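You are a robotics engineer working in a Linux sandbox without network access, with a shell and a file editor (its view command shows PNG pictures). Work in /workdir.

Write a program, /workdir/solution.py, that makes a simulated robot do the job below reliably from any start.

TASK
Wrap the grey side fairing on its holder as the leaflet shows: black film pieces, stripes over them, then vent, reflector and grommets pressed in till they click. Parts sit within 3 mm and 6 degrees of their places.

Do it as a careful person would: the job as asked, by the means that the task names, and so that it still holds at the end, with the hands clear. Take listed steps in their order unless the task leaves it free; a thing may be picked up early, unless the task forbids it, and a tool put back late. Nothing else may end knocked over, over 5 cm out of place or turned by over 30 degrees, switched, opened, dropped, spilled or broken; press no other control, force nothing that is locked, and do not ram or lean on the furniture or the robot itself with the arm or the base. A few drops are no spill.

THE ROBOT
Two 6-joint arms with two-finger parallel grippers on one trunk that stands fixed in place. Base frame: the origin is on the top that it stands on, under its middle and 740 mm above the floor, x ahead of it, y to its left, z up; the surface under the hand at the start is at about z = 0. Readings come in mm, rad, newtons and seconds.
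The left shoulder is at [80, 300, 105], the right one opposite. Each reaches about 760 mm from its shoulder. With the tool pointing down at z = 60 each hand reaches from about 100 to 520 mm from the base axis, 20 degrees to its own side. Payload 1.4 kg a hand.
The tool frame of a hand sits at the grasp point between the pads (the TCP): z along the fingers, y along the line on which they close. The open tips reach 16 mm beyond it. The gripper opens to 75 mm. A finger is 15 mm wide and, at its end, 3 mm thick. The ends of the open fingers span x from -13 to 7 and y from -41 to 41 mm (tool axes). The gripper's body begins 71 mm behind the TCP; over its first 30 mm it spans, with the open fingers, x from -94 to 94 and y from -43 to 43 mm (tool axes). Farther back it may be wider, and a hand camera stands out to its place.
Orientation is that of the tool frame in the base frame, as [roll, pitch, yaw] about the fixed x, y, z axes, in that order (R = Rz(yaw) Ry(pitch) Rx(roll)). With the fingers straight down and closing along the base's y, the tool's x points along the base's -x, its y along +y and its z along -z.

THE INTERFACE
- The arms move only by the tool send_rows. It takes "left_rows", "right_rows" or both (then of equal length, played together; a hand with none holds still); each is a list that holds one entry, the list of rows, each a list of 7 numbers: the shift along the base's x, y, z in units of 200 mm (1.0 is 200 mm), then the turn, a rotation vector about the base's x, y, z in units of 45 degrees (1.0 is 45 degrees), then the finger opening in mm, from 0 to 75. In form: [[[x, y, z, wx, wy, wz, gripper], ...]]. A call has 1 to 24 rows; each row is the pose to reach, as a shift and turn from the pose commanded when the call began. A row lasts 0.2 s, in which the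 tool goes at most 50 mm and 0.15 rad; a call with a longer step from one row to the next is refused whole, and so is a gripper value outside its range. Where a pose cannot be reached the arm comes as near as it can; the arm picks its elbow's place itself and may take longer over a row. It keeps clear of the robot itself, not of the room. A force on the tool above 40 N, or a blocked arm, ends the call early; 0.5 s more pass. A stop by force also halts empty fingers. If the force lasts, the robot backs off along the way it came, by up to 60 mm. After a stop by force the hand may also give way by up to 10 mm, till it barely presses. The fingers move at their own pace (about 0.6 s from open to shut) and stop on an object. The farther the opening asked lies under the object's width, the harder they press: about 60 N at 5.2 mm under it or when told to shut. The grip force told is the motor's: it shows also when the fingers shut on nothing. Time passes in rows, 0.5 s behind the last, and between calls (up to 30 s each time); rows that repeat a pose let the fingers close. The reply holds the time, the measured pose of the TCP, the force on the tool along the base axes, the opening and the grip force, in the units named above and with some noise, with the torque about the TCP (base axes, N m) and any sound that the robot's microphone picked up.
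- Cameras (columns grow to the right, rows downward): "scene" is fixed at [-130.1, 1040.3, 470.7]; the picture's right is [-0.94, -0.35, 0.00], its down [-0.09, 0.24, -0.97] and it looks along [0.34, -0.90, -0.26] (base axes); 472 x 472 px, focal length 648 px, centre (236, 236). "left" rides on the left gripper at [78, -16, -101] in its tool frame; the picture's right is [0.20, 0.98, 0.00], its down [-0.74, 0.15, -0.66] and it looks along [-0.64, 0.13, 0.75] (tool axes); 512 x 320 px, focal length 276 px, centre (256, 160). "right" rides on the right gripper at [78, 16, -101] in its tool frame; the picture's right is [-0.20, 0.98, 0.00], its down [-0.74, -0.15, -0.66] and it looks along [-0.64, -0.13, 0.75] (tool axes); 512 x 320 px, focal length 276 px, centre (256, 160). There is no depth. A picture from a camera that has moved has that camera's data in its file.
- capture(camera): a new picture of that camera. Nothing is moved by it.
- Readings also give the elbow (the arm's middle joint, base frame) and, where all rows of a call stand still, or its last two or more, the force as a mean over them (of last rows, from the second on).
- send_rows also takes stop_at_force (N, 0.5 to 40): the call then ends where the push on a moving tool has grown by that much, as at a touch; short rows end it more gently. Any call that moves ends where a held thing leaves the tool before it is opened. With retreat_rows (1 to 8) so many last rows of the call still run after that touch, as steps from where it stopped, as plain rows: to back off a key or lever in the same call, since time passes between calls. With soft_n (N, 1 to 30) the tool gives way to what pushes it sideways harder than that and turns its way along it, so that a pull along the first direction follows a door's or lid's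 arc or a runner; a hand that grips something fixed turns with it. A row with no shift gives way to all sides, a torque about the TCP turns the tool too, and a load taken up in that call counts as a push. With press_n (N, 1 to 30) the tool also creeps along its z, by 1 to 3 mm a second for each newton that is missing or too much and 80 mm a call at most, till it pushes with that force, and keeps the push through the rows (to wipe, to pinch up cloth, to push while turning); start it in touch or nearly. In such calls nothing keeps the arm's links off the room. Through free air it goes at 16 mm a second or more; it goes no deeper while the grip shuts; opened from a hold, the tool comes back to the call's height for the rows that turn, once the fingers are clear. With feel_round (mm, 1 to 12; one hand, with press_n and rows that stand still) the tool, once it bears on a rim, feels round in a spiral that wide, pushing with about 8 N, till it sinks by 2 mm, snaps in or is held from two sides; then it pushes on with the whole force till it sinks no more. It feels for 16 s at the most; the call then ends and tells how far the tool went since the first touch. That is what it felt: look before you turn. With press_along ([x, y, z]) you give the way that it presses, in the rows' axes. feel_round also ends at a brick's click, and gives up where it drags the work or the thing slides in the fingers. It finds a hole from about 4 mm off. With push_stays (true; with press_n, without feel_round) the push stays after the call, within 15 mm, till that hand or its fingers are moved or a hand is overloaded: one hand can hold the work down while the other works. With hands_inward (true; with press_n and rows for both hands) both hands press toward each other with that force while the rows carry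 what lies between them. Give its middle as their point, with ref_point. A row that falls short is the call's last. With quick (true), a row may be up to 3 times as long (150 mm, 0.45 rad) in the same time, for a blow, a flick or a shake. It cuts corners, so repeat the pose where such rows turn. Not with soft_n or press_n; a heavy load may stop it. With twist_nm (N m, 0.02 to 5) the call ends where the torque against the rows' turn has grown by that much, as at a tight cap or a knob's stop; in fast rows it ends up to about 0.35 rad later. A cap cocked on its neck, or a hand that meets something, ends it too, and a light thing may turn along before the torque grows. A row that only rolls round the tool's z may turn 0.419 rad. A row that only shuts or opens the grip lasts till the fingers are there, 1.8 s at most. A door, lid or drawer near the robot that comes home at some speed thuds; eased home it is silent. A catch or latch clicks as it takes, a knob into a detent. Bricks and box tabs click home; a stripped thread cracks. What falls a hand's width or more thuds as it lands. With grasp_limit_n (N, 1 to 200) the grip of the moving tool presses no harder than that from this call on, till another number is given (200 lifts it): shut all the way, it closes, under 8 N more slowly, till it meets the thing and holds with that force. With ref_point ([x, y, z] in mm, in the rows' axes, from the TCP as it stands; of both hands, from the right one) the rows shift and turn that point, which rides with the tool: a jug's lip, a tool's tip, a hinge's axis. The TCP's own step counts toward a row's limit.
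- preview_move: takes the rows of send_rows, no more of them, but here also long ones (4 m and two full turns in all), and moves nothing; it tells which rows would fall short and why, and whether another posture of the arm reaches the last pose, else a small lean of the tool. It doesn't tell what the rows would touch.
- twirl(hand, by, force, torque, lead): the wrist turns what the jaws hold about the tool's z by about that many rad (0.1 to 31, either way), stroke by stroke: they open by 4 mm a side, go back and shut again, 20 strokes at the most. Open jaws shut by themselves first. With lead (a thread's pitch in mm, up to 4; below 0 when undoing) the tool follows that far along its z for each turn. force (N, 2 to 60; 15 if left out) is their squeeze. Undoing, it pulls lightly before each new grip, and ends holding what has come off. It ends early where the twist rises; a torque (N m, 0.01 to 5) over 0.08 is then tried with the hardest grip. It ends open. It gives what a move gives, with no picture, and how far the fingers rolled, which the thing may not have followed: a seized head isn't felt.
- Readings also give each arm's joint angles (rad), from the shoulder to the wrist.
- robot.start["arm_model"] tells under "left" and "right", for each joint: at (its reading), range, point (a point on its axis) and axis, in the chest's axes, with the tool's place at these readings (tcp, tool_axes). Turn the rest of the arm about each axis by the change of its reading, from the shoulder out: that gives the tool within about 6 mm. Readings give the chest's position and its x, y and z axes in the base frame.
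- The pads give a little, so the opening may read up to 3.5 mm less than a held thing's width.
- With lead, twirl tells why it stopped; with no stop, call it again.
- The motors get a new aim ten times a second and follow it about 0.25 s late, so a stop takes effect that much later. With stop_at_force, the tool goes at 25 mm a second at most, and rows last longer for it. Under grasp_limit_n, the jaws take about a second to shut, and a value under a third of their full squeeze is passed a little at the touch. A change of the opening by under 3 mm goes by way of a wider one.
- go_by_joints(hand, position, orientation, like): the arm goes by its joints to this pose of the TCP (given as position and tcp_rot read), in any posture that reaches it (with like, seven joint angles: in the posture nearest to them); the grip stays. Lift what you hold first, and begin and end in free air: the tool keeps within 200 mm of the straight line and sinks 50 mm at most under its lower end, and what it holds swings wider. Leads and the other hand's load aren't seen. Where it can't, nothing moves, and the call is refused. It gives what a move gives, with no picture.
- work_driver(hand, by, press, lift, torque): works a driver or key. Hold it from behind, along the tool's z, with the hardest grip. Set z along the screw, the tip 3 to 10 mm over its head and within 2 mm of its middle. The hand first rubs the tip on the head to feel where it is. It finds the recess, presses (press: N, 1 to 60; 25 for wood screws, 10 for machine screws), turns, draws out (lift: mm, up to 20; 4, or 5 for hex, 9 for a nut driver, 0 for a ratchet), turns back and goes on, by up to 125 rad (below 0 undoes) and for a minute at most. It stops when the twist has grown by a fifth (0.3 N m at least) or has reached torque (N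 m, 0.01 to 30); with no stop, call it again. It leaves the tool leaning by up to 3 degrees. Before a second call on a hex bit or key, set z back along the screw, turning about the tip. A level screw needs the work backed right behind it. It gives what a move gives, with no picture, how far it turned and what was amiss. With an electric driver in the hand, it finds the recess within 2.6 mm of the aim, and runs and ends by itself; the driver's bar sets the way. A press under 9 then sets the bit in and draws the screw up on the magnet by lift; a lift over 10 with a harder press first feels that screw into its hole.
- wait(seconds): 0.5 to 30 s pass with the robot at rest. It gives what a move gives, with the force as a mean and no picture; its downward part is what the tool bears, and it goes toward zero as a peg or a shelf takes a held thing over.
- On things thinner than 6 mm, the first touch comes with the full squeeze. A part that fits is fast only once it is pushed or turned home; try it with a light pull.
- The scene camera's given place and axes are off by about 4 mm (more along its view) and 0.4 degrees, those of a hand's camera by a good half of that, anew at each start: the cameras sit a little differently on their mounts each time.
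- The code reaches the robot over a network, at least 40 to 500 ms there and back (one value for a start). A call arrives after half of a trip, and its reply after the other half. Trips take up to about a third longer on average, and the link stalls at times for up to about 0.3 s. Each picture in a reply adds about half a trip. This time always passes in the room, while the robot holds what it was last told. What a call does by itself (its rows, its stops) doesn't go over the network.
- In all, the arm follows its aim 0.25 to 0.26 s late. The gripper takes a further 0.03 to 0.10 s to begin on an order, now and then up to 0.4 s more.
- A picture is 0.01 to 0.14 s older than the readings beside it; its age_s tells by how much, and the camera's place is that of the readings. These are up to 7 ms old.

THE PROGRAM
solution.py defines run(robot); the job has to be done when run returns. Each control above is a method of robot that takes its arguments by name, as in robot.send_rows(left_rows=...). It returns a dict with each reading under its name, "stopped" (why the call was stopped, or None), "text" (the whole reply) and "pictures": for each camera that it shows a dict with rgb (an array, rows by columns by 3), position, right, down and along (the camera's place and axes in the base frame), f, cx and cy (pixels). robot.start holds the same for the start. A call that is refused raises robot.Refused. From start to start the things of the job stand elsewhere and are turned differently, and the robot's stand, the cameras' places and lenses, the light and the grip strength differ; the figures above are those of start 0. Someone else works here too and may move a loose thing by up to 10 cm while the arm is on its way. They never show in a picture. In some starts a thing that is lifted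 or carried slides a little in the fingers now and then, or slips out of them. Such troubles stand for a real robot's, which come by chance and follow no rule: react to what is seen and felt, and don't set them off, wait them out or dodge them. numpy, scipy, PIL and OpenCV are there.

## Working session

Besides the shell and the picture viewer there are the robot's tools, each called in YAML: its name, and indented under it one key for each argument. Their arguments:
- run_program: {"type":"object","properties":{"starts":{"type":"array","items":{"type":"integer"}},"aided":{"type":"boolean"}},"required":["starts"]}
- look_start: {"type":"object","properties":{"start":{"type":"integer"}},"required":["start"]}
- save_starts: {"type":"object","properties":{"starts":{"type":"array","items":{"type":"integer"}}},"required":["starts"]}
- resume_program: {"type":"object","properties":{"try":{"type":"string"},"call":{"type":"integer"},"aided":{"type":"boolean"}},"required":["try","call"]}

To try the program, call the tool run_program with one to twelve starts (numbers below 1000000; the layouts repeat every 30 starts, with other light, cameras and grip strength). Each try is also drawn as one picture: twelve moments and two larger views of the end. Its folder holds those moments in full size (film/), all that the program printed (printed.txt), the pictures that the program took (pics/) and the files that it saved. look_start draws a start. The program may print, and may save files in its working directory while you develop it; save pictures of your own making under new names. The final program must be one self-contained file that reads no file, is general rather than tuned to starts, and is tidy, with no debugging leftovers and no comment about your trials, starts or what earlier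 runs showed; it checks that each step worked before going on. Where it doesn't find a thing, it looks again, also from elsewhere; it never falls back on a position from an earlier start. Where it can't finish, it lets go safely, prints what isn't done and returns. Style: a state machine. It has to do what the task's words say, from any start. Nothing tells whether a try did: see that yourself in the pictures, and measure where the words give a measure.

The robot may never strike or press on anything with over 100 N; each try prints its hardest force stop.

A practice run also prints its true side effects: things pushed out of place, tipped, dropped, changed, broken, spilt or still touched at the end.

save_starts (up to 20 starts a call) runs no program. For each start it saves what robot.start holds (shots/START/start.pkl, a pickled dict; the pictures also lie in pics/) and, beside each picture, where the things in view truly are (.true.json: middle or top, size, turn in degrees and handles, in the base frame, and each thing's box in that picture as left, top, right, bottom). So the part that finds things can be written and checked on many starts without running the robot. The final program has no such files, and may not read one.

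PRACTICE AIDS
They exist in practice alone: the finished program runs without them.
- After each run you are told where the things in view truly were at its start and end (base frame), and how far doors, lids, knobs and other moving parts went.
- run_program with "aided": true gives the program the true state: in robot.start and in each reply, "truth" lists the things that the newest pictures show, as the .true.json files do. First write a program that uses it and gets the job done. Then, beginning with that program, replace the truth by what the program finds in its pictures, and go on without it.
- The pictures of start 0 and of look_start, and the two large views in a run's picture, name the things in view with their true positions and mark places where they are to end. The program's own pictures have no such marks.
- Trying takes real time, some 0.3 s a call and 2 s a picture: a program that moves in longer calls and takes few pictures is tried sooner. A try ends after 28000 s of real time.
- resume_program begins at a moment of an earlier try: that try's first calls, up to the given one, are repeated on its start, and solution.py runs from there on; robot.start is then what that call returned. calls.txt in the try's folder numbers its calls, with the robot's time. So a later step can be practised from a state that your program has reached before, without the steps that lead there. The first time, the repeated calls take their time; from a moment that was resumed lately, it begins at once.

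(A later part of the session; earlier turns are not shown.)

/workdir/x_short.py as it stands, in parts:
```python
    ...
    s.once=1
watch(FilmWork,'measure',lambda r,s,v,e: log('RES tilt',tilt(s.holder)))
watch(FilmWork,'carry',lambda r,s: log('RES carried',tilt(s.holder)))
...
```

```bash
cd /workdir; for s in 9 27 29 2 13 39 57 59 32 43; do echo "== $s"; grep -E "RES|lags|plan|meas|FINAL|Trouble|Error" runs/066_start$s/log.txt | sed 's/^\[[0-9]*\] //; s/ off \[.*//; s/col .*//; s/ tab .* hd/ hd/; s/meas //; s/ sl .*//; s/RES tilt /t/; s/  */ /g' | tr '\n' ';' | sed 's/RES //g; s/roll \[[^]]*\]//' | cut -c1-1100; echo; done
```

```text
== 9
plan short film pitch [35. 35. 35. 35. 35. 45. 45. 50.]  skew -20 side -1 angle 70;straighten [42];straighten [87];lags [8, 1, 1, 0, 2, 1, 0, 1, 0];carried [71];S0.35 r0 tip -9.7 2.9 hd 1.2;t[61];S0.35 r1 tip -0.5 2.1 hd 0.9;t[70];S0.00 r2 tip 3.8 -3.3 hd -0.3;t[60];S0.00 r3 tip -1.1 0.6 hd 0.9;t[60];S0.00 r4 tip -1.0 -0.5 hd -0.7;t[62];S0.00 r5 tip -1.0 -0.4 hd -0.4;t[65];S-0.63 r5 tip -1.0 0.1 hd 1.3;t[77];S-1.00 r5 tip -1.8 -0.2 hd 1.9;t[89];FINAL short film x y deg [-7.08 -3.16 0.84] corner 8.4 ;t[15];

== 27
plan short film pitch [35. 35. 35. 35. 30. 35. 40. 40.]  skew -15 side 1 angle 70;straighten [46];straighten [80];lags [9, 1, 0, 2, 1, 1, 2, 1, 0];carried [62];S0.35 r0 tip -6.7 1.1 hd 0.1;t[46];S0.35 r1 tip -0.2 -0.1 hd -0.1;t[46];S0.00 r2 tip 2.0 -0.2 hd 0.2;t[42];S0.00 r3 tip 1.0 0.6 hd 0.2;t[40];S0.00 r4 tip 0.4 1.1 hd 0.8;t[40];S-0.67 r4 tip 0.8 -0.1 hd 1.0;t[38];S-1.00 r4 tip 1.4 -1.0 hd 0.9;t[36];FINAL short film x y deg [ 3.85 -2.09 0.12] corner 4.6 ;t[15];

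== 29
plan short film pitch [35. 35. 35. 35. 30. 40. 45. 45.]  skew -35 side 1 angle 70;straighten [56];straighten [50];lags [10, 0, 1, 0, 1, 1, 2, 1, 0];carried [53];S0.35 r0 tip -6.8 3.1 hd -0.9;t[47];S0.35 r1 tip 0.5 -0.1 hd 0.2;t[44];S0.00 r2 tip 1.0 -0.6 hd 0.8;t[41];S0.00 r3 tip 0.9 -0.6 hd 1.2;t[40];S0.00 r4 tip -0.1 -0.6 hd 0.0;t[40];S-0.63 r4 tip 3.1 -2.1 hd 0.4;t[4];S-1.00 r4 tip 1.4 2.9 hd -0.1;t[10];FINAL short film x y deg [ 3.07 3.17 -0.04] corner 4.7 ;t[15];

== 2
plan short film pitch [35. 35. 35. 35. 30. 35. 40. 40.]  skew -20 side 1 angle 70;straighten [43];straighten [74];lags [10, 1, 1, 1, 1, 1, 0, 1, 2];carried [54];S0.35 r0 tip -6.0 2.7 hd 3.2;t[44];S0.35 r1 tip -0.5 0.3 hd -1.5;t[43];S0.00 r2 tip 1.9 -1.8 hd -0.5;t[38];S0.00 r3 tip -0.4 -1.8 hd -1.5;t[40];S0.00 r4 tip -1.2 0.1 hd 0.4;t[39];S0.00 r5 tip -0.5 -0.3 hd 0.5;t[41];S-0.67 r5 tip -0.5 -0.8 hd 1.2;t[40];S-1.00 r5 tip -0.5 -1.5 hd 0.7;t[39];FINAL short film x y deg [ 0.96 -2.3 -0.17] corner 2.6 ;t[15];

== 13
plan short film pitch [35. 35. 35. 35. 40. 55. 65. 65.]  skew -5 side 1 angle 70;straighten [54];straighten [68];lags [7, 1, 1, 1, 2, 0, 1, 1, 2];carried [56];S0.35 r0 tip -8.4 -6.8 hd -5.2;t[61];S0.35 r1 tip 3.6 -0.9 hd 1.0;t[58];S0.00 r2 tip 2.4 -1.3 hd -0.5;t[59];S0.00 r3 tip 0.5 -1.0 hd -0.3;t[58];S0.00 r4 tip -0.3 -1.4 hd -0.8;t[58];S0.00 r5 tip -0.1 -1.1 hd -0.1;t[58];S0.00 r6 tip 0.2 -1.3 hd -0.7;t[56];S-0.50 r6 tip -0.5 -0.7 hd 0.5;t[57];S-1.00 r6 tip -1.2 1.8 hd 5.9;t[58];measure FAILED;t[58];PRINT Trouble: the left arm cannot reach the short film;PRINT Trouble: the left arm cannot reach the short film;PRINT Trouble: the left arm cannot reach the short film;PRINT Trouble: the left arm cannot reach the short film;PRINT Trouble: the left arm cannot reach the short film;

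== 39
plan short film pitch [35. 35. 40. 45. 60. 60. 60. 60.]  skew -30 side -1 angle 70;peeled [43];lags [10, 1, 1, 3, 2, 0, 0, 0, 0];carried [44];S0.35 r0 tip 0.1 1.1 hd 0.4;t[21];S0.00 r1 tip 0.9 -0.3 hd 1.2;t[11];S0.00 r2 tip 0.3 0.9 hd -0.1;t[10];S0.00 r3 tip -1.8 0.6 hd -0.2;t[10];S0.00 r4 tip 0.1 0.3 hd -0.3;t[13];S-0.53 r4 tip 0.1 -0.5 hd -0.3;t[6];S-1.00 r4 tip -0.5 -0.1 hd -0.4;t[2];FINAL short film x y deg [-1.01 0.73 -1.89] corner 2.7 ;t[15];

== 57
plan short film pitch [35. 35. 40. 45. 60. 60. 60. 60.]  skew 5 side 1 angle 70;peeled [13];lags [9, 0, 2, 1, 1, 1, 1, 1, 1];carried [11];S0.35 r0 tip -0.9 0.1 hd -1.0;t[9];S0.00 r1 tip 1.7 -0.1 hd 1.0;t[7];S0.00 r2 tip -0.7 -0.2 hd -0.6;t[6];S-0.53 r2 tip 0.5 0.5 hd -0.2;t[2];S-1.00 r2 tip -0.2 1.1 hd -0.4;t[3];FINAL short film x y deg [ 1.65 1.15 -0.5 ] corner 2.6 ;t[15];

== 59
plan short film pitch [35. 35. 40. 45. 60. 60. 60. 60.]  skew -15 side 1 angle 70;peeled [14];lags [11, 2, 1, 2, 2, 2, 1, 2, 2];carried [14];S0.35 r0 tip -2.2 0.3 hd 0.0;t[13];S0.00 r1 tip -0.0 1.0 hd 0.4;t[14];S0.00 r2 tip -0.3 1.2 hd 1.3;t[14];S-0.53 r2 tip -1.2 0.9 hd 1.1;t[13];S-1.00 r2 tip -0.5 0.8 hd 0.7;t[13];FINAL short film x y deg [2.78 1.24 0.07] corner 3.1 ;t[15];

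== 32
plan short film pitch [35. 35. 40. 45. 60. 60. 60. 60.]  skew 0 side 1 angle 70;peeled [14];lags [9, 1, 1, 1, 1, 1, 1, 1, 1];carried [13];S0.35 r0 tip 0.0 6.5 hd 6.6;t[14];measure FAILED;t[16];measure FAILED;t[16];measure FAILED;t[16];S0.35 r1 tip -4.6 1.0 hd -1.8;t[16];measure FAILED;t[14];measure FAILED;t[14];measure FAILED;t[14];measure FAILED;t[14];PRINT Trouble: the short film is not to be seen on the fairing;peeled [15];measure FAILED;t[14];measure FAILED;t[14];measure FAILED;t[14];PRINT Trouble: the short film is not to be seen on the fairing;peeled [11];S0.35 r0 tip -0.8 -5.2 hd -4.6;t[12];S0.35 r1 tip 2.4 -1.1 hd 3.1;t[12];S0.00 r2 tip -1.7 1.9 hd -0.7;t[13];S0.00 r3 tip -0.3 0.1 hd -1.9;t[13];S0.00 r4 tip -1.4 -1.5 hd -0.2;t[12];S0.00 r5 tip 1.1 0.7 hd 0.4;t[12];S0.00 r6 tip 0.5 0.5 hd -0.1;t[12];S-0.53 r6 tip 1.6 1.5 hd 1.4;t[12];S-1.00 r6 tip 0.2 -1.5 hd -0.7;t[11];FINAL short film x y deg [ 0.46 -2.85 -1.38] corner 3.7 ;t[15];

== 43
plan short film pitch [35. 35. 40. 45. 60. 60. 65. 65.]  skew -5 side 1 angle 70;peeled [15];lags [7, 0, 0, 1, 1, 0, 0, 0, 1];carried [13];S0.35 r0 tip 2.4 -0.2 hd -0.8;t[13];S0.00 r1 tip -1.1 -0.2 hd -0.5;t[10];S0.00 r2 tip -0.5 0.7 hd -0.5;t[9];S0.00 r3 tip -1.1 -1.1 hd -0.8;t[9];S0.00 r4 tip -0.9 -1.0 hd -0.6;t[10];S0.00 r5 tip 0.8 0.1 hd -0.6;t[11];S-0.50 r5 tip 1.5 -0.1 hd -0.5;t[7];S-1.00 r5 tip -0.7 0.8 hd -0.6;t[1];S-1.00 r5 tip -0.5 1.3 hd -0.7;t[1];FINAL short film x y deg [ 0.85 1.62 -0.74] corner 2.5 ;t[15];
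```

```bash
cd /workdir && wc -l src/*.py && cat src/h_film.py
```

```text
   147 src/a_head.py
    98 src/b_arm.py
   244 src/c_see.py
   211 src/d_things.py
   455 src/e_robot.py
   232 src/f_find.py
   132 src/g_cell.py
   452 src/h_film.py
   524 src/i_part.py
    56 src/j_job.py
  2551 total
# ------------------------------------------------------------------------------ sticking films

PITCHES, ROLLS = grid(deg(np.arange(10, 71, 5)), deg([0, -12, 12, -24, 24]))
SKEWS = deg(np.arange(-60, 61, 5))
BEFORE_TAB = shift(-24 * Z)
# As the fingers shut they draw back, so that the lower one lifts the tab's end on an arc of this radius.
SCOOP = 29
# A film is peeled at one of these angles to its liner.
PEEL_ANGLES = deg([70, 90])
ROCKING = deg([7, -7, 9, -9, 12, -12, 14, -14])
# The stations of the holding hand.
PINCHING, STARTED, PEELED, RAISED, HANGING, TRAILING, RESTING, LYING = range(8)
# The tab's heights at the last four, as shares of the way from resting to hanging free or to lying flat.
SHARES = (1, 0.5, 0, -1)
LIKED = [37] * 8
CLINGING_SLOPE = deg(2.5)
# A film is pressed down with so many newtons, at spots this far apart.
PRESS, SPACING = 6, 12


def pinch_poses(side, skew, pitches, rolls):
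    """The tool on a tab, in the film's axes: its pads slope down toward the film by the pitch."""
    return turn(Y, pitches) @ turn(X, rolls) @ turn(Z, skew) @ frame(np.zeros(3), side * Y, X)


def pinch_opening(pitch):
    return 2 * SCOOP * np.sin(np.minimum(pitch + deg(15), deg(72)))


def scooping(side, skew, opening):
    """From the pinch to where the tool is when the fingers are that far open, in the tool's frame."""
    beyond = SCOOP - np.sqrt(SCOOP ** 2 - (opening / 2) ** 2) + 0.05 * opening
    return shift(np.multiply.outer(beyond, vec(-side * np.sin(skew), 0, np.cos(skew))))


def cheapest_chain(costs, changes):
    """Picks a column in each row of costs; changes[k, i, j] is the price of going on from column i to j."""
    total, choices = costs[0], []
    for row, change in zip(costs[1:], changes):
        options = total[:, None] + change
        choices.append(options.argmin(0))
        total = options.min(0) + row
    chain = [total.argmin()]
    for choice in reversed(choices):
        chain.append(choice[chain[-1]])
    return total.min(), chain[::-1]


class FilmWork:
    """The states that take one film from its liner to the fairing. Each returns the next state.

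    One arm holds the film's tab. The other, the helper, watches it land and pins it down.
    """

    def __init__(self, cell, film):
        self.cell, self.film, self.name = cell, film, film.name
        self.holder = cell.arms[film.hand]
        self.helper = self.holder.other
        self.angle = self.side = self.skew = self.pitches = self.rolls = None
        self.offset, self.share, self.looks = np.zeros(3), 1, 0
        self.fairing = self.shape = self.waiting = None
        self.on_liner = film.on_liner

    def begin(self):
        return self.approach

    def recovery(self, state):
        """The state to go on with after trouble in that state."""
        return {self.pinch: self.find_again, self.peel: self.find_again,
                self.land: self.lift, self.steer: self.lift}.get(state, state)

    def give_up(self, state):
        """Lays a film that hangs from the hand back on its liner, and lets go."""
        arm = self.holder
        if state in (self.carry, self.land, self.steer, self.lift):
            tools = self.tools()
            self.bring(tools[RAISED])
            arm.glide(*tools[RAISED::-1], pace=10)
        arm.set_grip(AJAR)
        arm.glide(arm.tool @ BEFORE_TAB, pace=6)

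    @property
    def target(self):
        return self.cell.fairing @ self.film.target

    @property
    def lying(self):
        """The film's pose on the fairing, as last seen."""
        x, y, heading = self.shape[:3]
        return self.film.target @ shift([x, y, 0]) @ turn(Z, heading)

    # Planning.

    def natural(self, pitch, share):
        """The shape that the film should have at that height. Its far end trails in from beyond its place."""
        film = self.film
        height = np.interp(share, (-1, 0, 1), film.heights(pitch))
        ahead = (4 + 0.08 * film.free) * max(share, 0) + film.creep
        return np.r_[ahead, 0, 0, 0, film.droop(pitch, height)]

    def stations(self, angle, pitches):
        """The hold on the film at each station, for each pitch."""
        film = self.film
        tab = self.cell.blocks[film.hand] @ self.on_liner @ shift(film.hold)
        pinch = tab @ shift(film.hinge * ((1 - np.cos(pitches))[..., None] * X + np.sin(pitches)[..., None] * Z))
        slope = vec(1 - np.cos(angle), 0, np.sin(angle))
        peel = [tab @ shift(way) for way in (34 * slope, (film.free + 12) * slope, (film.free + 12) * slope + 16 * Z)]
        lay = [self.target @ shift([film.bent(self.natural(pitch, share), film.hold) + film.run_in * (share == 1)
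                                    for pitch in pitches]) for share in SHARES]
        return np.array(np.broadcast_arrays(pinch, *peel, *lay))

    def drawn_back(self, tools, pitches):
        """Where the holder may go when it has let go: back along the tab, straight or aslant."""
        return np.array([shift(apply(turn(Y, pitches), aside * Y - 22 * X) @ self.target[:3, :3].T) @ tools
                         for aside in (0, -12, 12)])

    def plan(self):
        """Chooses how the tab is pinched, and how the fingers lean at each station."""
        arm = self.holder
        liking = abs(PITCHES - deg(LIKED)[:, None]) / deg([10, 100, 100, 100, 60, 40, 20, 20])[:, None]
        liking[PINCHING] += np.where(PITCHES < deg(24), np.inf, np.maximum(PITCHES - deg(45), 0) / deg(2))
        liking += (ROLLS / deg(12)) ** 2 * vec(2, 1.5, 0.7, 0.2, 0.7, 1e9, 1e9, 1e9)[:, None]
        change = 2 * (PITCHES[:, None] - PITCHES) ** 2 + 2 * (ROLLS[:, None] - ROLLS) ** 2
        stations = {angle: self.stations(angle, PITCHES) for angle in PEEL_ANGLES}
        best = (1e9, None)
        for price, angle, skew, side in sorted(((skew / deg(25)) ** 2 + 6 * (angle != PEEL_ANGLES[0]), angle, skew, side)
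                                               for angle in PEEL_ANGLES for skew in SKEWS for side in (1, -1)):
            if price > best[0]:
                break
            tools = stations[angle] @ pinch_poses(side, skew, PITCHES, ROLLS)
            costs = liking + arm.strain(tools.reshape(-1, 4, 4), SHUT).reshape(liking.shape)
            for away in (scooping(side, skew, pinch_opening(PITCHES)), BEFORE_TAB):
                costs[PINCHING] += arm.strain(tools[PINCHING] @ away, pinch_opening(deg(35)))
            costs[LYING] += np.min([arm.strain(away, AJAR) for away in self.drawn_back(tools[LYING], PITCHES)], 0)
            for rock in ROCKING[2:4] if self.film.broad else ():
                rocked = stations[angle][PINCHING] @ shift(10 * Z) @ pinch_poses(side, skew, PITCHES, ROLLS + rock)
                costs[PINCHING] += np.minimum(arm.strain(rocked, SHUT), 8) / 2
            cost, chain = cheapest_chain(costs, change * vec(1, 1, 1, 1, 1, 3, 30)[:, None, None])
            if cost + price < best[0]:
                best = cost + price, (angle, side, skew, PITCHES[chain], ROLLS[chain])
        if best[1] is None:
            raise Trouble(f'the {arm.hand} arm cannot bring the {self.name} to its place')
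        self.angle, self.side, self.skew, self.pitches, self.rolls = best[1]

    def tools(self):
        holds = self.stations(self.angle, self.pitches).diagonal().transpose(2, 0, 1)
        return holds @ pinch_poses(self.side, self.skew, self.pitches, self.rolls)

    def attitude(self, share):
        return [np.interp(share, SHARES[::-1], angles[:RAISED:-1]) for angles in (self.pitches, self.rolls)]

    def expected(self, share):
        return self.natural(self.attitude(share)[0], share)

    def over_facet(self, share, away=0):
        """The holder's tool pose at that height over the facet, with all that has been corrected."""
        hold = self.film.bent(self.expected(share), self.film.hold) + self.offset + away
        return self.target @ shift(hold) @ pinch_poses(self.side, self.skew, *self.attitude(share))

    @property
    def aloft(self):
        """The holder's tool pose from which the film comes in to land."""
        return self.over_facet(1, self.film.run_in)

    # Taking the film.

    def see_block(self, spread):
        """Brings the block's pose up to date with the holder's camera; tells whether it was found."""
        arm, cell = self.holder, self.cell
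        fit = fit_block(arm.snap(), cell.blocks[arm.hand], cell.films_on(arm.hand), spread)
        if fit is not None:
            cell.set_block(arm.hand, fit.pose)
        return fit is not None

    def approach(self):
        """Brings the open fingers before the tab, and makes sure where it is."""
        self.cell.park(self.helper)
        for _ in range(3):
            self.plan()
            self.holder.travel(self.tools()[PINCHING] @ BEFORE_TAB, pinch_opening(self.pitches[PINCHING]), rest=2)
            if self.see_block(2 * NEARLY_KNOWN):
                return self.pinch
            self.cell.find_block(self.holder)
        raise Trouble(f'the {self.name} is not to be seen on its liner')

    def pinch(self):
        arm = self.holder
        arm.glide(self.tools()[PINCHING] @ shift(-20 * Z), self.tools()[PINCHING], pace=8, rest=2)
        self.see_block(NEARLY_KNOWN)
        pinch = self.tools()[PINCHING]
        way = pinch @ scooping(self.side, self.skew, np.linspace(arm.grip, 4, 11))
        arm.glide(way[0], pace=5, rest=2)
        arm.play(arm.solve(way[1:]), 4, gradually=True)
        arm.settle(pinch, 1.2, 2)
        arm.set_grip(SHUT)
        return self.peel

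    def rock_loose(self, tool):
        """Rocks the tab from side to side under a light pull, for a harder one would tip the block."""
        arm, pads = self.holder, pinch_poses(self.side, self.skew, 0, 0)
        for angle in ROCKING:
            rocked = tool @ inv(pads) @ turn(X, angle) @ pads
            if np.isfinite(arm.strain(rocked[None], SHUT)[0]):
                arm.follow(arm.solve(rocked[None]), pace=10, rest=1, in_air=False)
                if norm(arm.lag()) < 3:
                    return True
        return False

    def peel(self):
        """Lifts the plate behind the tab straight up first, for pushed along itself it would jam."""
        arm, tools = self.holder, self.tools()
        upward = shift(self.cell.blocks[arm.hand][:3, :3] @ vec(4, 0, 11))
        lifted = upward @ tools[PINCHING]
        way = np.vstack([line_through([tools[PINCHING], lifted]), between(lifted, tools[STARTED], np.arange(1, 11) / 10),
                         line_through(tools[STARTED:RAISED + 1])])
        rocked = False
        for part in np.split(way, [3, 4, 5, 6, 8, 10, 13, 16]):
            arm.follow(arm.solve(part), pace=6 if len(part) <= 3 else 10, in_air=False)
            if norm(arm.lag()) > 5.5 and np.isfinite(arm.strain(part[-1:], SHUT)[0]):
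                rocked = True
                if not self.rock_loose(part[-1]) and norm(arm.lag()) > 16:
                    arm.glide(tools[PINCHING], pace=4, in_air=False)
                    self.let_go(tools[PINCHING] @ BEFORE_TAB)
                    raise Trouble(f'the {self.name} does not come off its liner')
        if rocked:
            self.straighten()
        view = arm.snap().without(apply(arm.tool, self.hanging(self.film.plates())), 5)
        points = apply(self.on_liner, self.film.spots(4, 3))
        points = apply(self.cell.blocks[arm.hand], points[points[:, 0] > LINER[0, 0] + 3])
        points = points[view.shows(points)]
        if len(points) > 5 and (whiteness(*view.colours(view.project(points))) > 0).mean() < 0.45:
            raise Trouble(f'the {self.name} is still on its liner')
        return self.carry

    def straighten(self):
        """Rocking leaves a broad film bent at the fingertips till they ease. A long one would swing round."""
        if self.film.broad:
            self.holder.set_grip(3)
            self.holder.set_grip(SHUT)

    def find_again(self):
        """Sees how the film lies on its liner after it was missed or lost."""
        view, block = self.cell.find_block(self.holder)
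        edges = Edges.polygon(self.film.outline, self.film.kind, 3)
        x, y, heading = grid([0, -12, 12], [0, -12, 12], deg([0, -12, 12]))
        fit = max((Fit([view], lambda v, pose: edges, guess, (8, 8, 0.01, 1e-4, 1e-4, 0.15), (10, 7, 5, 3, 2))
                   for guess in block @ self.on_liner @ shift(np.c_[x, y, 0 * x]) @ turn(Z, heading)),
                  key=lambda fit: fit.found)
        if fit.share < 0.55:
            raise Trouble(f'the {self.name} is not on its liner')
        self.on_liner = inv(block) @ fit.pose
        return self.approach

    def hanging(self, points):
        """Where points of the film are, in the tool's frame, when it hangs from the raised hand."""
        film, pitch = self.film, self.pitches[RAISED]
        shape = np.r_[0, 0, 0, 0, film.droop(pitch)]
        return apply(inv(pinch_poses(self.side, self.skew, pitch, self.rolls[RAISED])),
                     film.bent(shape, points) - film.bent(shape, film.hold))

    def bring(self, tool):
        with self.holder.carrying(self.hanging(np.outer(self.film.joints[1:], X)), 8):
            self.holder.travel(tool, pace=25, rest=4)

    def carry(self):
        arm = self.holder
        self.bring(self.aloft)
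        self.cell.sight_fairing(arm, self.bare(arm.snap(), self.expected(1), self.film.run_in))
        return self.land

    # Putting it in its place.

    def bare(self, view, shape, away=0):
        """The view without what the film covers when it has that shape."""
        return view.without(apply(self.target, self.film.bent(shape, self.film.plates()) + away), 6)

    def measure(self, view, expected):
        """Sees which shape the film has on the fairing; tells whether it was found."""
        film, cell = self.film, self.cell
        fit = fit_fairing(self.bare(view, expected), self.fairing, cell.done, 2 * NEARLY_KNOWN, (7, 5, 3, 2, 2))
        if fit is not None:
            self.fairing = fit.pose
        elif self.fairing is cell.fairing:
            return False
        shape = fit_film(view, film, self.fairing @ film.target, expected)
        if shape is not None:
            self.shape = shape
        return shape is not None

    def watch(self, *shapes):
        """Finds a place from where the helper sees the film in these shapes; tells whether it has the first."""
        film, target = self.film, self.target
        outline = Edges.polygon(film.outline, film.kind, 10).points
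        points = np.vstack([apply(target, film.bent(shape, outline[outline[:, 0] > film.held + 6]) + 2 * Z)
                            for shape in shapes])
        for aside in (0.15 * X, 0.6 * X, -0.3 * X, 0.15 * X - 0.5 * target[:3, 0]):
            view = self.helper.look_at(points, 200, aside - 0.45 * target[:3, 0] - target[:3, 2])
            self.fairing = self.cell.fairing
            if view is not None and self.measure(view, shapes[0]):
                return True
        return False

    def land(self):
        """Trails the film's far end onto the fairing."""
        self.share, self.looks, self.shape = 0.35, 0, None
        way = [self.aloft, *map(self.over_facet, (1, 0.9, 0.75, 0.55, self.share))]
        self.holder.claim = list(self.holder.solve(np.array([way[0], self.over_facet(0), self.over_facet(-1)])))
        self.holder.glide(*way, pace=8, rest=2, in_air=False)
        return self.steer

    def lift(self):
        """Lifts the film off the fairing, to land it anew."""
        self.holder.glide(*map(self.over_facet, (0.55, 0.75, 0.9, 1)), self.aloft, pace=8, rest=2)
        self.straighten()
        return self.land

    def tab_astray(self, expected):
        return self.film.bent(self.shape, self.film.hold) - self.film.bent(expected, self.film.hold)

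    def steer(self):
        """Slides the film's far end about until the helper sees that the film will lie in its place."""
        expected = self.expected(self.share)
        if not (self.shape is not None and self.measure(self.helper.snap(), expected)
                or self.watch(expected, self.expected(-1))):
            raise Trouble(f'the {self.name} is not to be seen on the fairing')
        astray, heading = self.shape[:2] - expected[:2], self.shape[2]
        if self.share == 0 and max(norm(astray), abs(heading) / deg(1.8)) < 0.7 + 0.07 * self.looks:
            return self.lower
        self.looks += 1
        if self.looks > 30:
            raise Trouble(f'the {self.name} will not go to its place')
        self.offset[:2] -= astray * (1 if norm(astray) > 4 or self.share else 0.6)
        self.offset[2] = np.clip(self.offset[2] - 0.5 * self.tab_astray(expected)[2], -4, 4)
        if abs(heading) > deg(0.9):
            self.turn_hand(-heading, expected)
        if norm(astray) < 4 and abs(heading) < deg(3 + 0.1 * self.looks):
            self.share = 0
        # Coming from above each time takes up the joints' play in the way that the last descent will.
        _, resting, hanging = self.film.heights(self.pitches[RESTING])
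        above = self.over_facet(min(self.share + 7 / (hanging - resting), 0.7))
        self.holder.glide(above, self.over_facet(self.share), pace=5, rest=2, in_air=False)
        return self.steer

    def lower(self):
        """Lets the film down step by step. Its far end is steered till it clings; then the tab follows it."""
        lying, resting, _ = self.film.heights(self.pitches[RESTING])
        drop = 4.5 if self.shape[-1] > CLINGING_SLOPE else 22
        shares = np.linspace(self.share, max(self.share - drop / (resting - lying), -1), 4)[1:]
        self.share, expected = shares[-1], self.expected(shares[-1])
        self.holder.glide(*map(self.over_facet, shares), pace=5, rest=2, in_air=False)
        if not self.measure(self.helper.snap(), expected):
            self.shape = np.r_[self.shape[:3], expected[3:]]
        if self.share == -1:
            return self.pin
        self.offset -= self.tab_astray(np.r_[self.shape[:3], expected[3:]]) * (0.4, 0.4, 0.5)
        if self.shape[-1] > CLINGING_SLOPE:
            self.offset[:2] -= 0.8 * (self.shape[:2] - expected[:2])
        self.offset[2] = np.clip(self.offset[2], -4, 4)
        return self.lower

    def turn_hand(self, angle, shape):
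        """Turns the film about its middle, as far as the holder can follow, if need be at another pitch."""
        skew, offset, pitches, pitch = self.skew, self.offset, self.pitches, shape[4]
        ahead, down = self.film.line(shape[4:])[-1]
        for part, tilt in itertools.product((0.7, 0.35, 0), deg([0, 5, -5, 10, -10])):
            self.skew, self.pitches = skew + part * angle / np.cos(pitch), np.clip(pitches + tilt, *PITCHES[[0, -1]])
            self.offset = offset - part * angle * (ahead + down * np.tan(pitch) - self.film.length / 2) * Y
            tools = np.array([self.over_facet(share) for share in (0.35, 0, -1)])
            if part == 0 or np.isfinite(self.holder.strain(tools, SHUT, ('fairing',))).all():
                break

    # Sticking it down.

    def fingertips_on(self, arm, spots):
        """Free tool poses that set the shut fingertips on these spots of the film, or None."""
        lying = self.cell.fairing @ self.lying
        return arm.fingertips_on(apply(lying, spots), lying[:3, 2])

    def dab(self, arm, tools):
        """Presses the film down at each of the tool poses, and stays pressing at the last."""
        normal = self.target[:3, 2]
        arm.travel(hovering(tools[0], normal), SHUT)
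        arm.glide(shift(9 * normal) @ tools[0], pace=8, rest=1)
        arm.settle(shift(8 * normal) @ tools[0], 1.3, 3)
        pecks = arm.pecks(tools, normal, PRESS)
        for _ in range(len(pecks) + 2):
            some, last = pecks[:3], len(pecks) <= 3
            if arm.play(some.reshape(-1, 6)[:-2 if last else None], in_air=False):
                if last and -arm.lag() @ normal > 3:
                    return
                pecks = pecks[-1:] if last else pecks[3:]
        raise Trouble(f'the {self.name} was not pressed down')

    def lift_off(self, arm, tool):
        normal = self.target[:3, 2]
        arm.glide(tool, shift(6 * normal) @ tool, hovering(tool, normal), pace=10, rest=1)

    def pin_poses(self):
        """The helper's poses for pressing down as much of the film's far end as it reaches, or None."""
        film = self.film
        xs = film.length / 2 - np.arange(9, max(0.3 * film.free, 19), 9)
        spots = np.c_[xs, [np.mean(film.span(x)) for x in xs], 0 * xs]
        reached = (self.fingertips_on(self.helper, spots[:count]) for count in range(len(xs), 0, -1))
        return next((tools for tools in reached if tools is not None), None)

    def pin(self):
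        """The helper presses the film's far end down, and stays there while the holder lets go."""
        holder = self.holder
        aways = self.drawn_back(self.over_facet(-1), self.pitches[LYING])
        away = aways[holder.strain(aways, AJAR).argmin()]
        holder.claim = [holder.solve(away)]
        tools = self.pin_poses()
        if tools is None:
            raise Trouble(f'the {self.helper.hand} arm cannot reach the {self.name}')
        self.dab(self.helper, tools)
        self.let_go(away)
        holder.claim = []
        self.lift_off(self.helper, tools[-1])
        self.waiting = [self.film.spots(SPACING, 4.5)[::-1]]
        return self.smooth

    def let_go(self, away):
        self.holder.set_grip(AJAR)
        self.holder.glide(away, pace=6, in_air=False)

    def smooth(self):
        """Presses the film down, from its far end to its tab, as much of it as one arm reaches."""
        spots = self.waiting[0]
        for arm in (self.helper, self.holder):
            self.cell.park(arm.other)
            tools = self.fingertips_on(arm, spots)
            if tools is not None:
                self.dab(arm, tools)
                self.lift_off(arm, tools[-1])
                del self.waiting[0]
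                return self.smooth if self.waiting else self.check
        if len(spots) < 2:
            raise Trouble(f'neither arm can press the {self.name} down')
        self.waiting[:1] = np.array_split(spots, 2)
        return self.smooth

    def check(self):
        self.cell.park(self.holder)
        if not self.watch(0 * self.shape):
            self.cell.faults.append(f'the {self.name} was laid, but could not be checked')
        elif norm(self.shape[:2]) > TOLERANCE or abs(self.shape[2]) > TURN_TOLERANCE:
            self.cell.faults.append(f'the {self.name} lies {norm(self.shape[:2]):.1f} mm and '
                                    f'{np.degrees(abs(self.shape[2])):.0f} degrees off its place')
        self.cell.done[self.name] = self.lying
        return None
```

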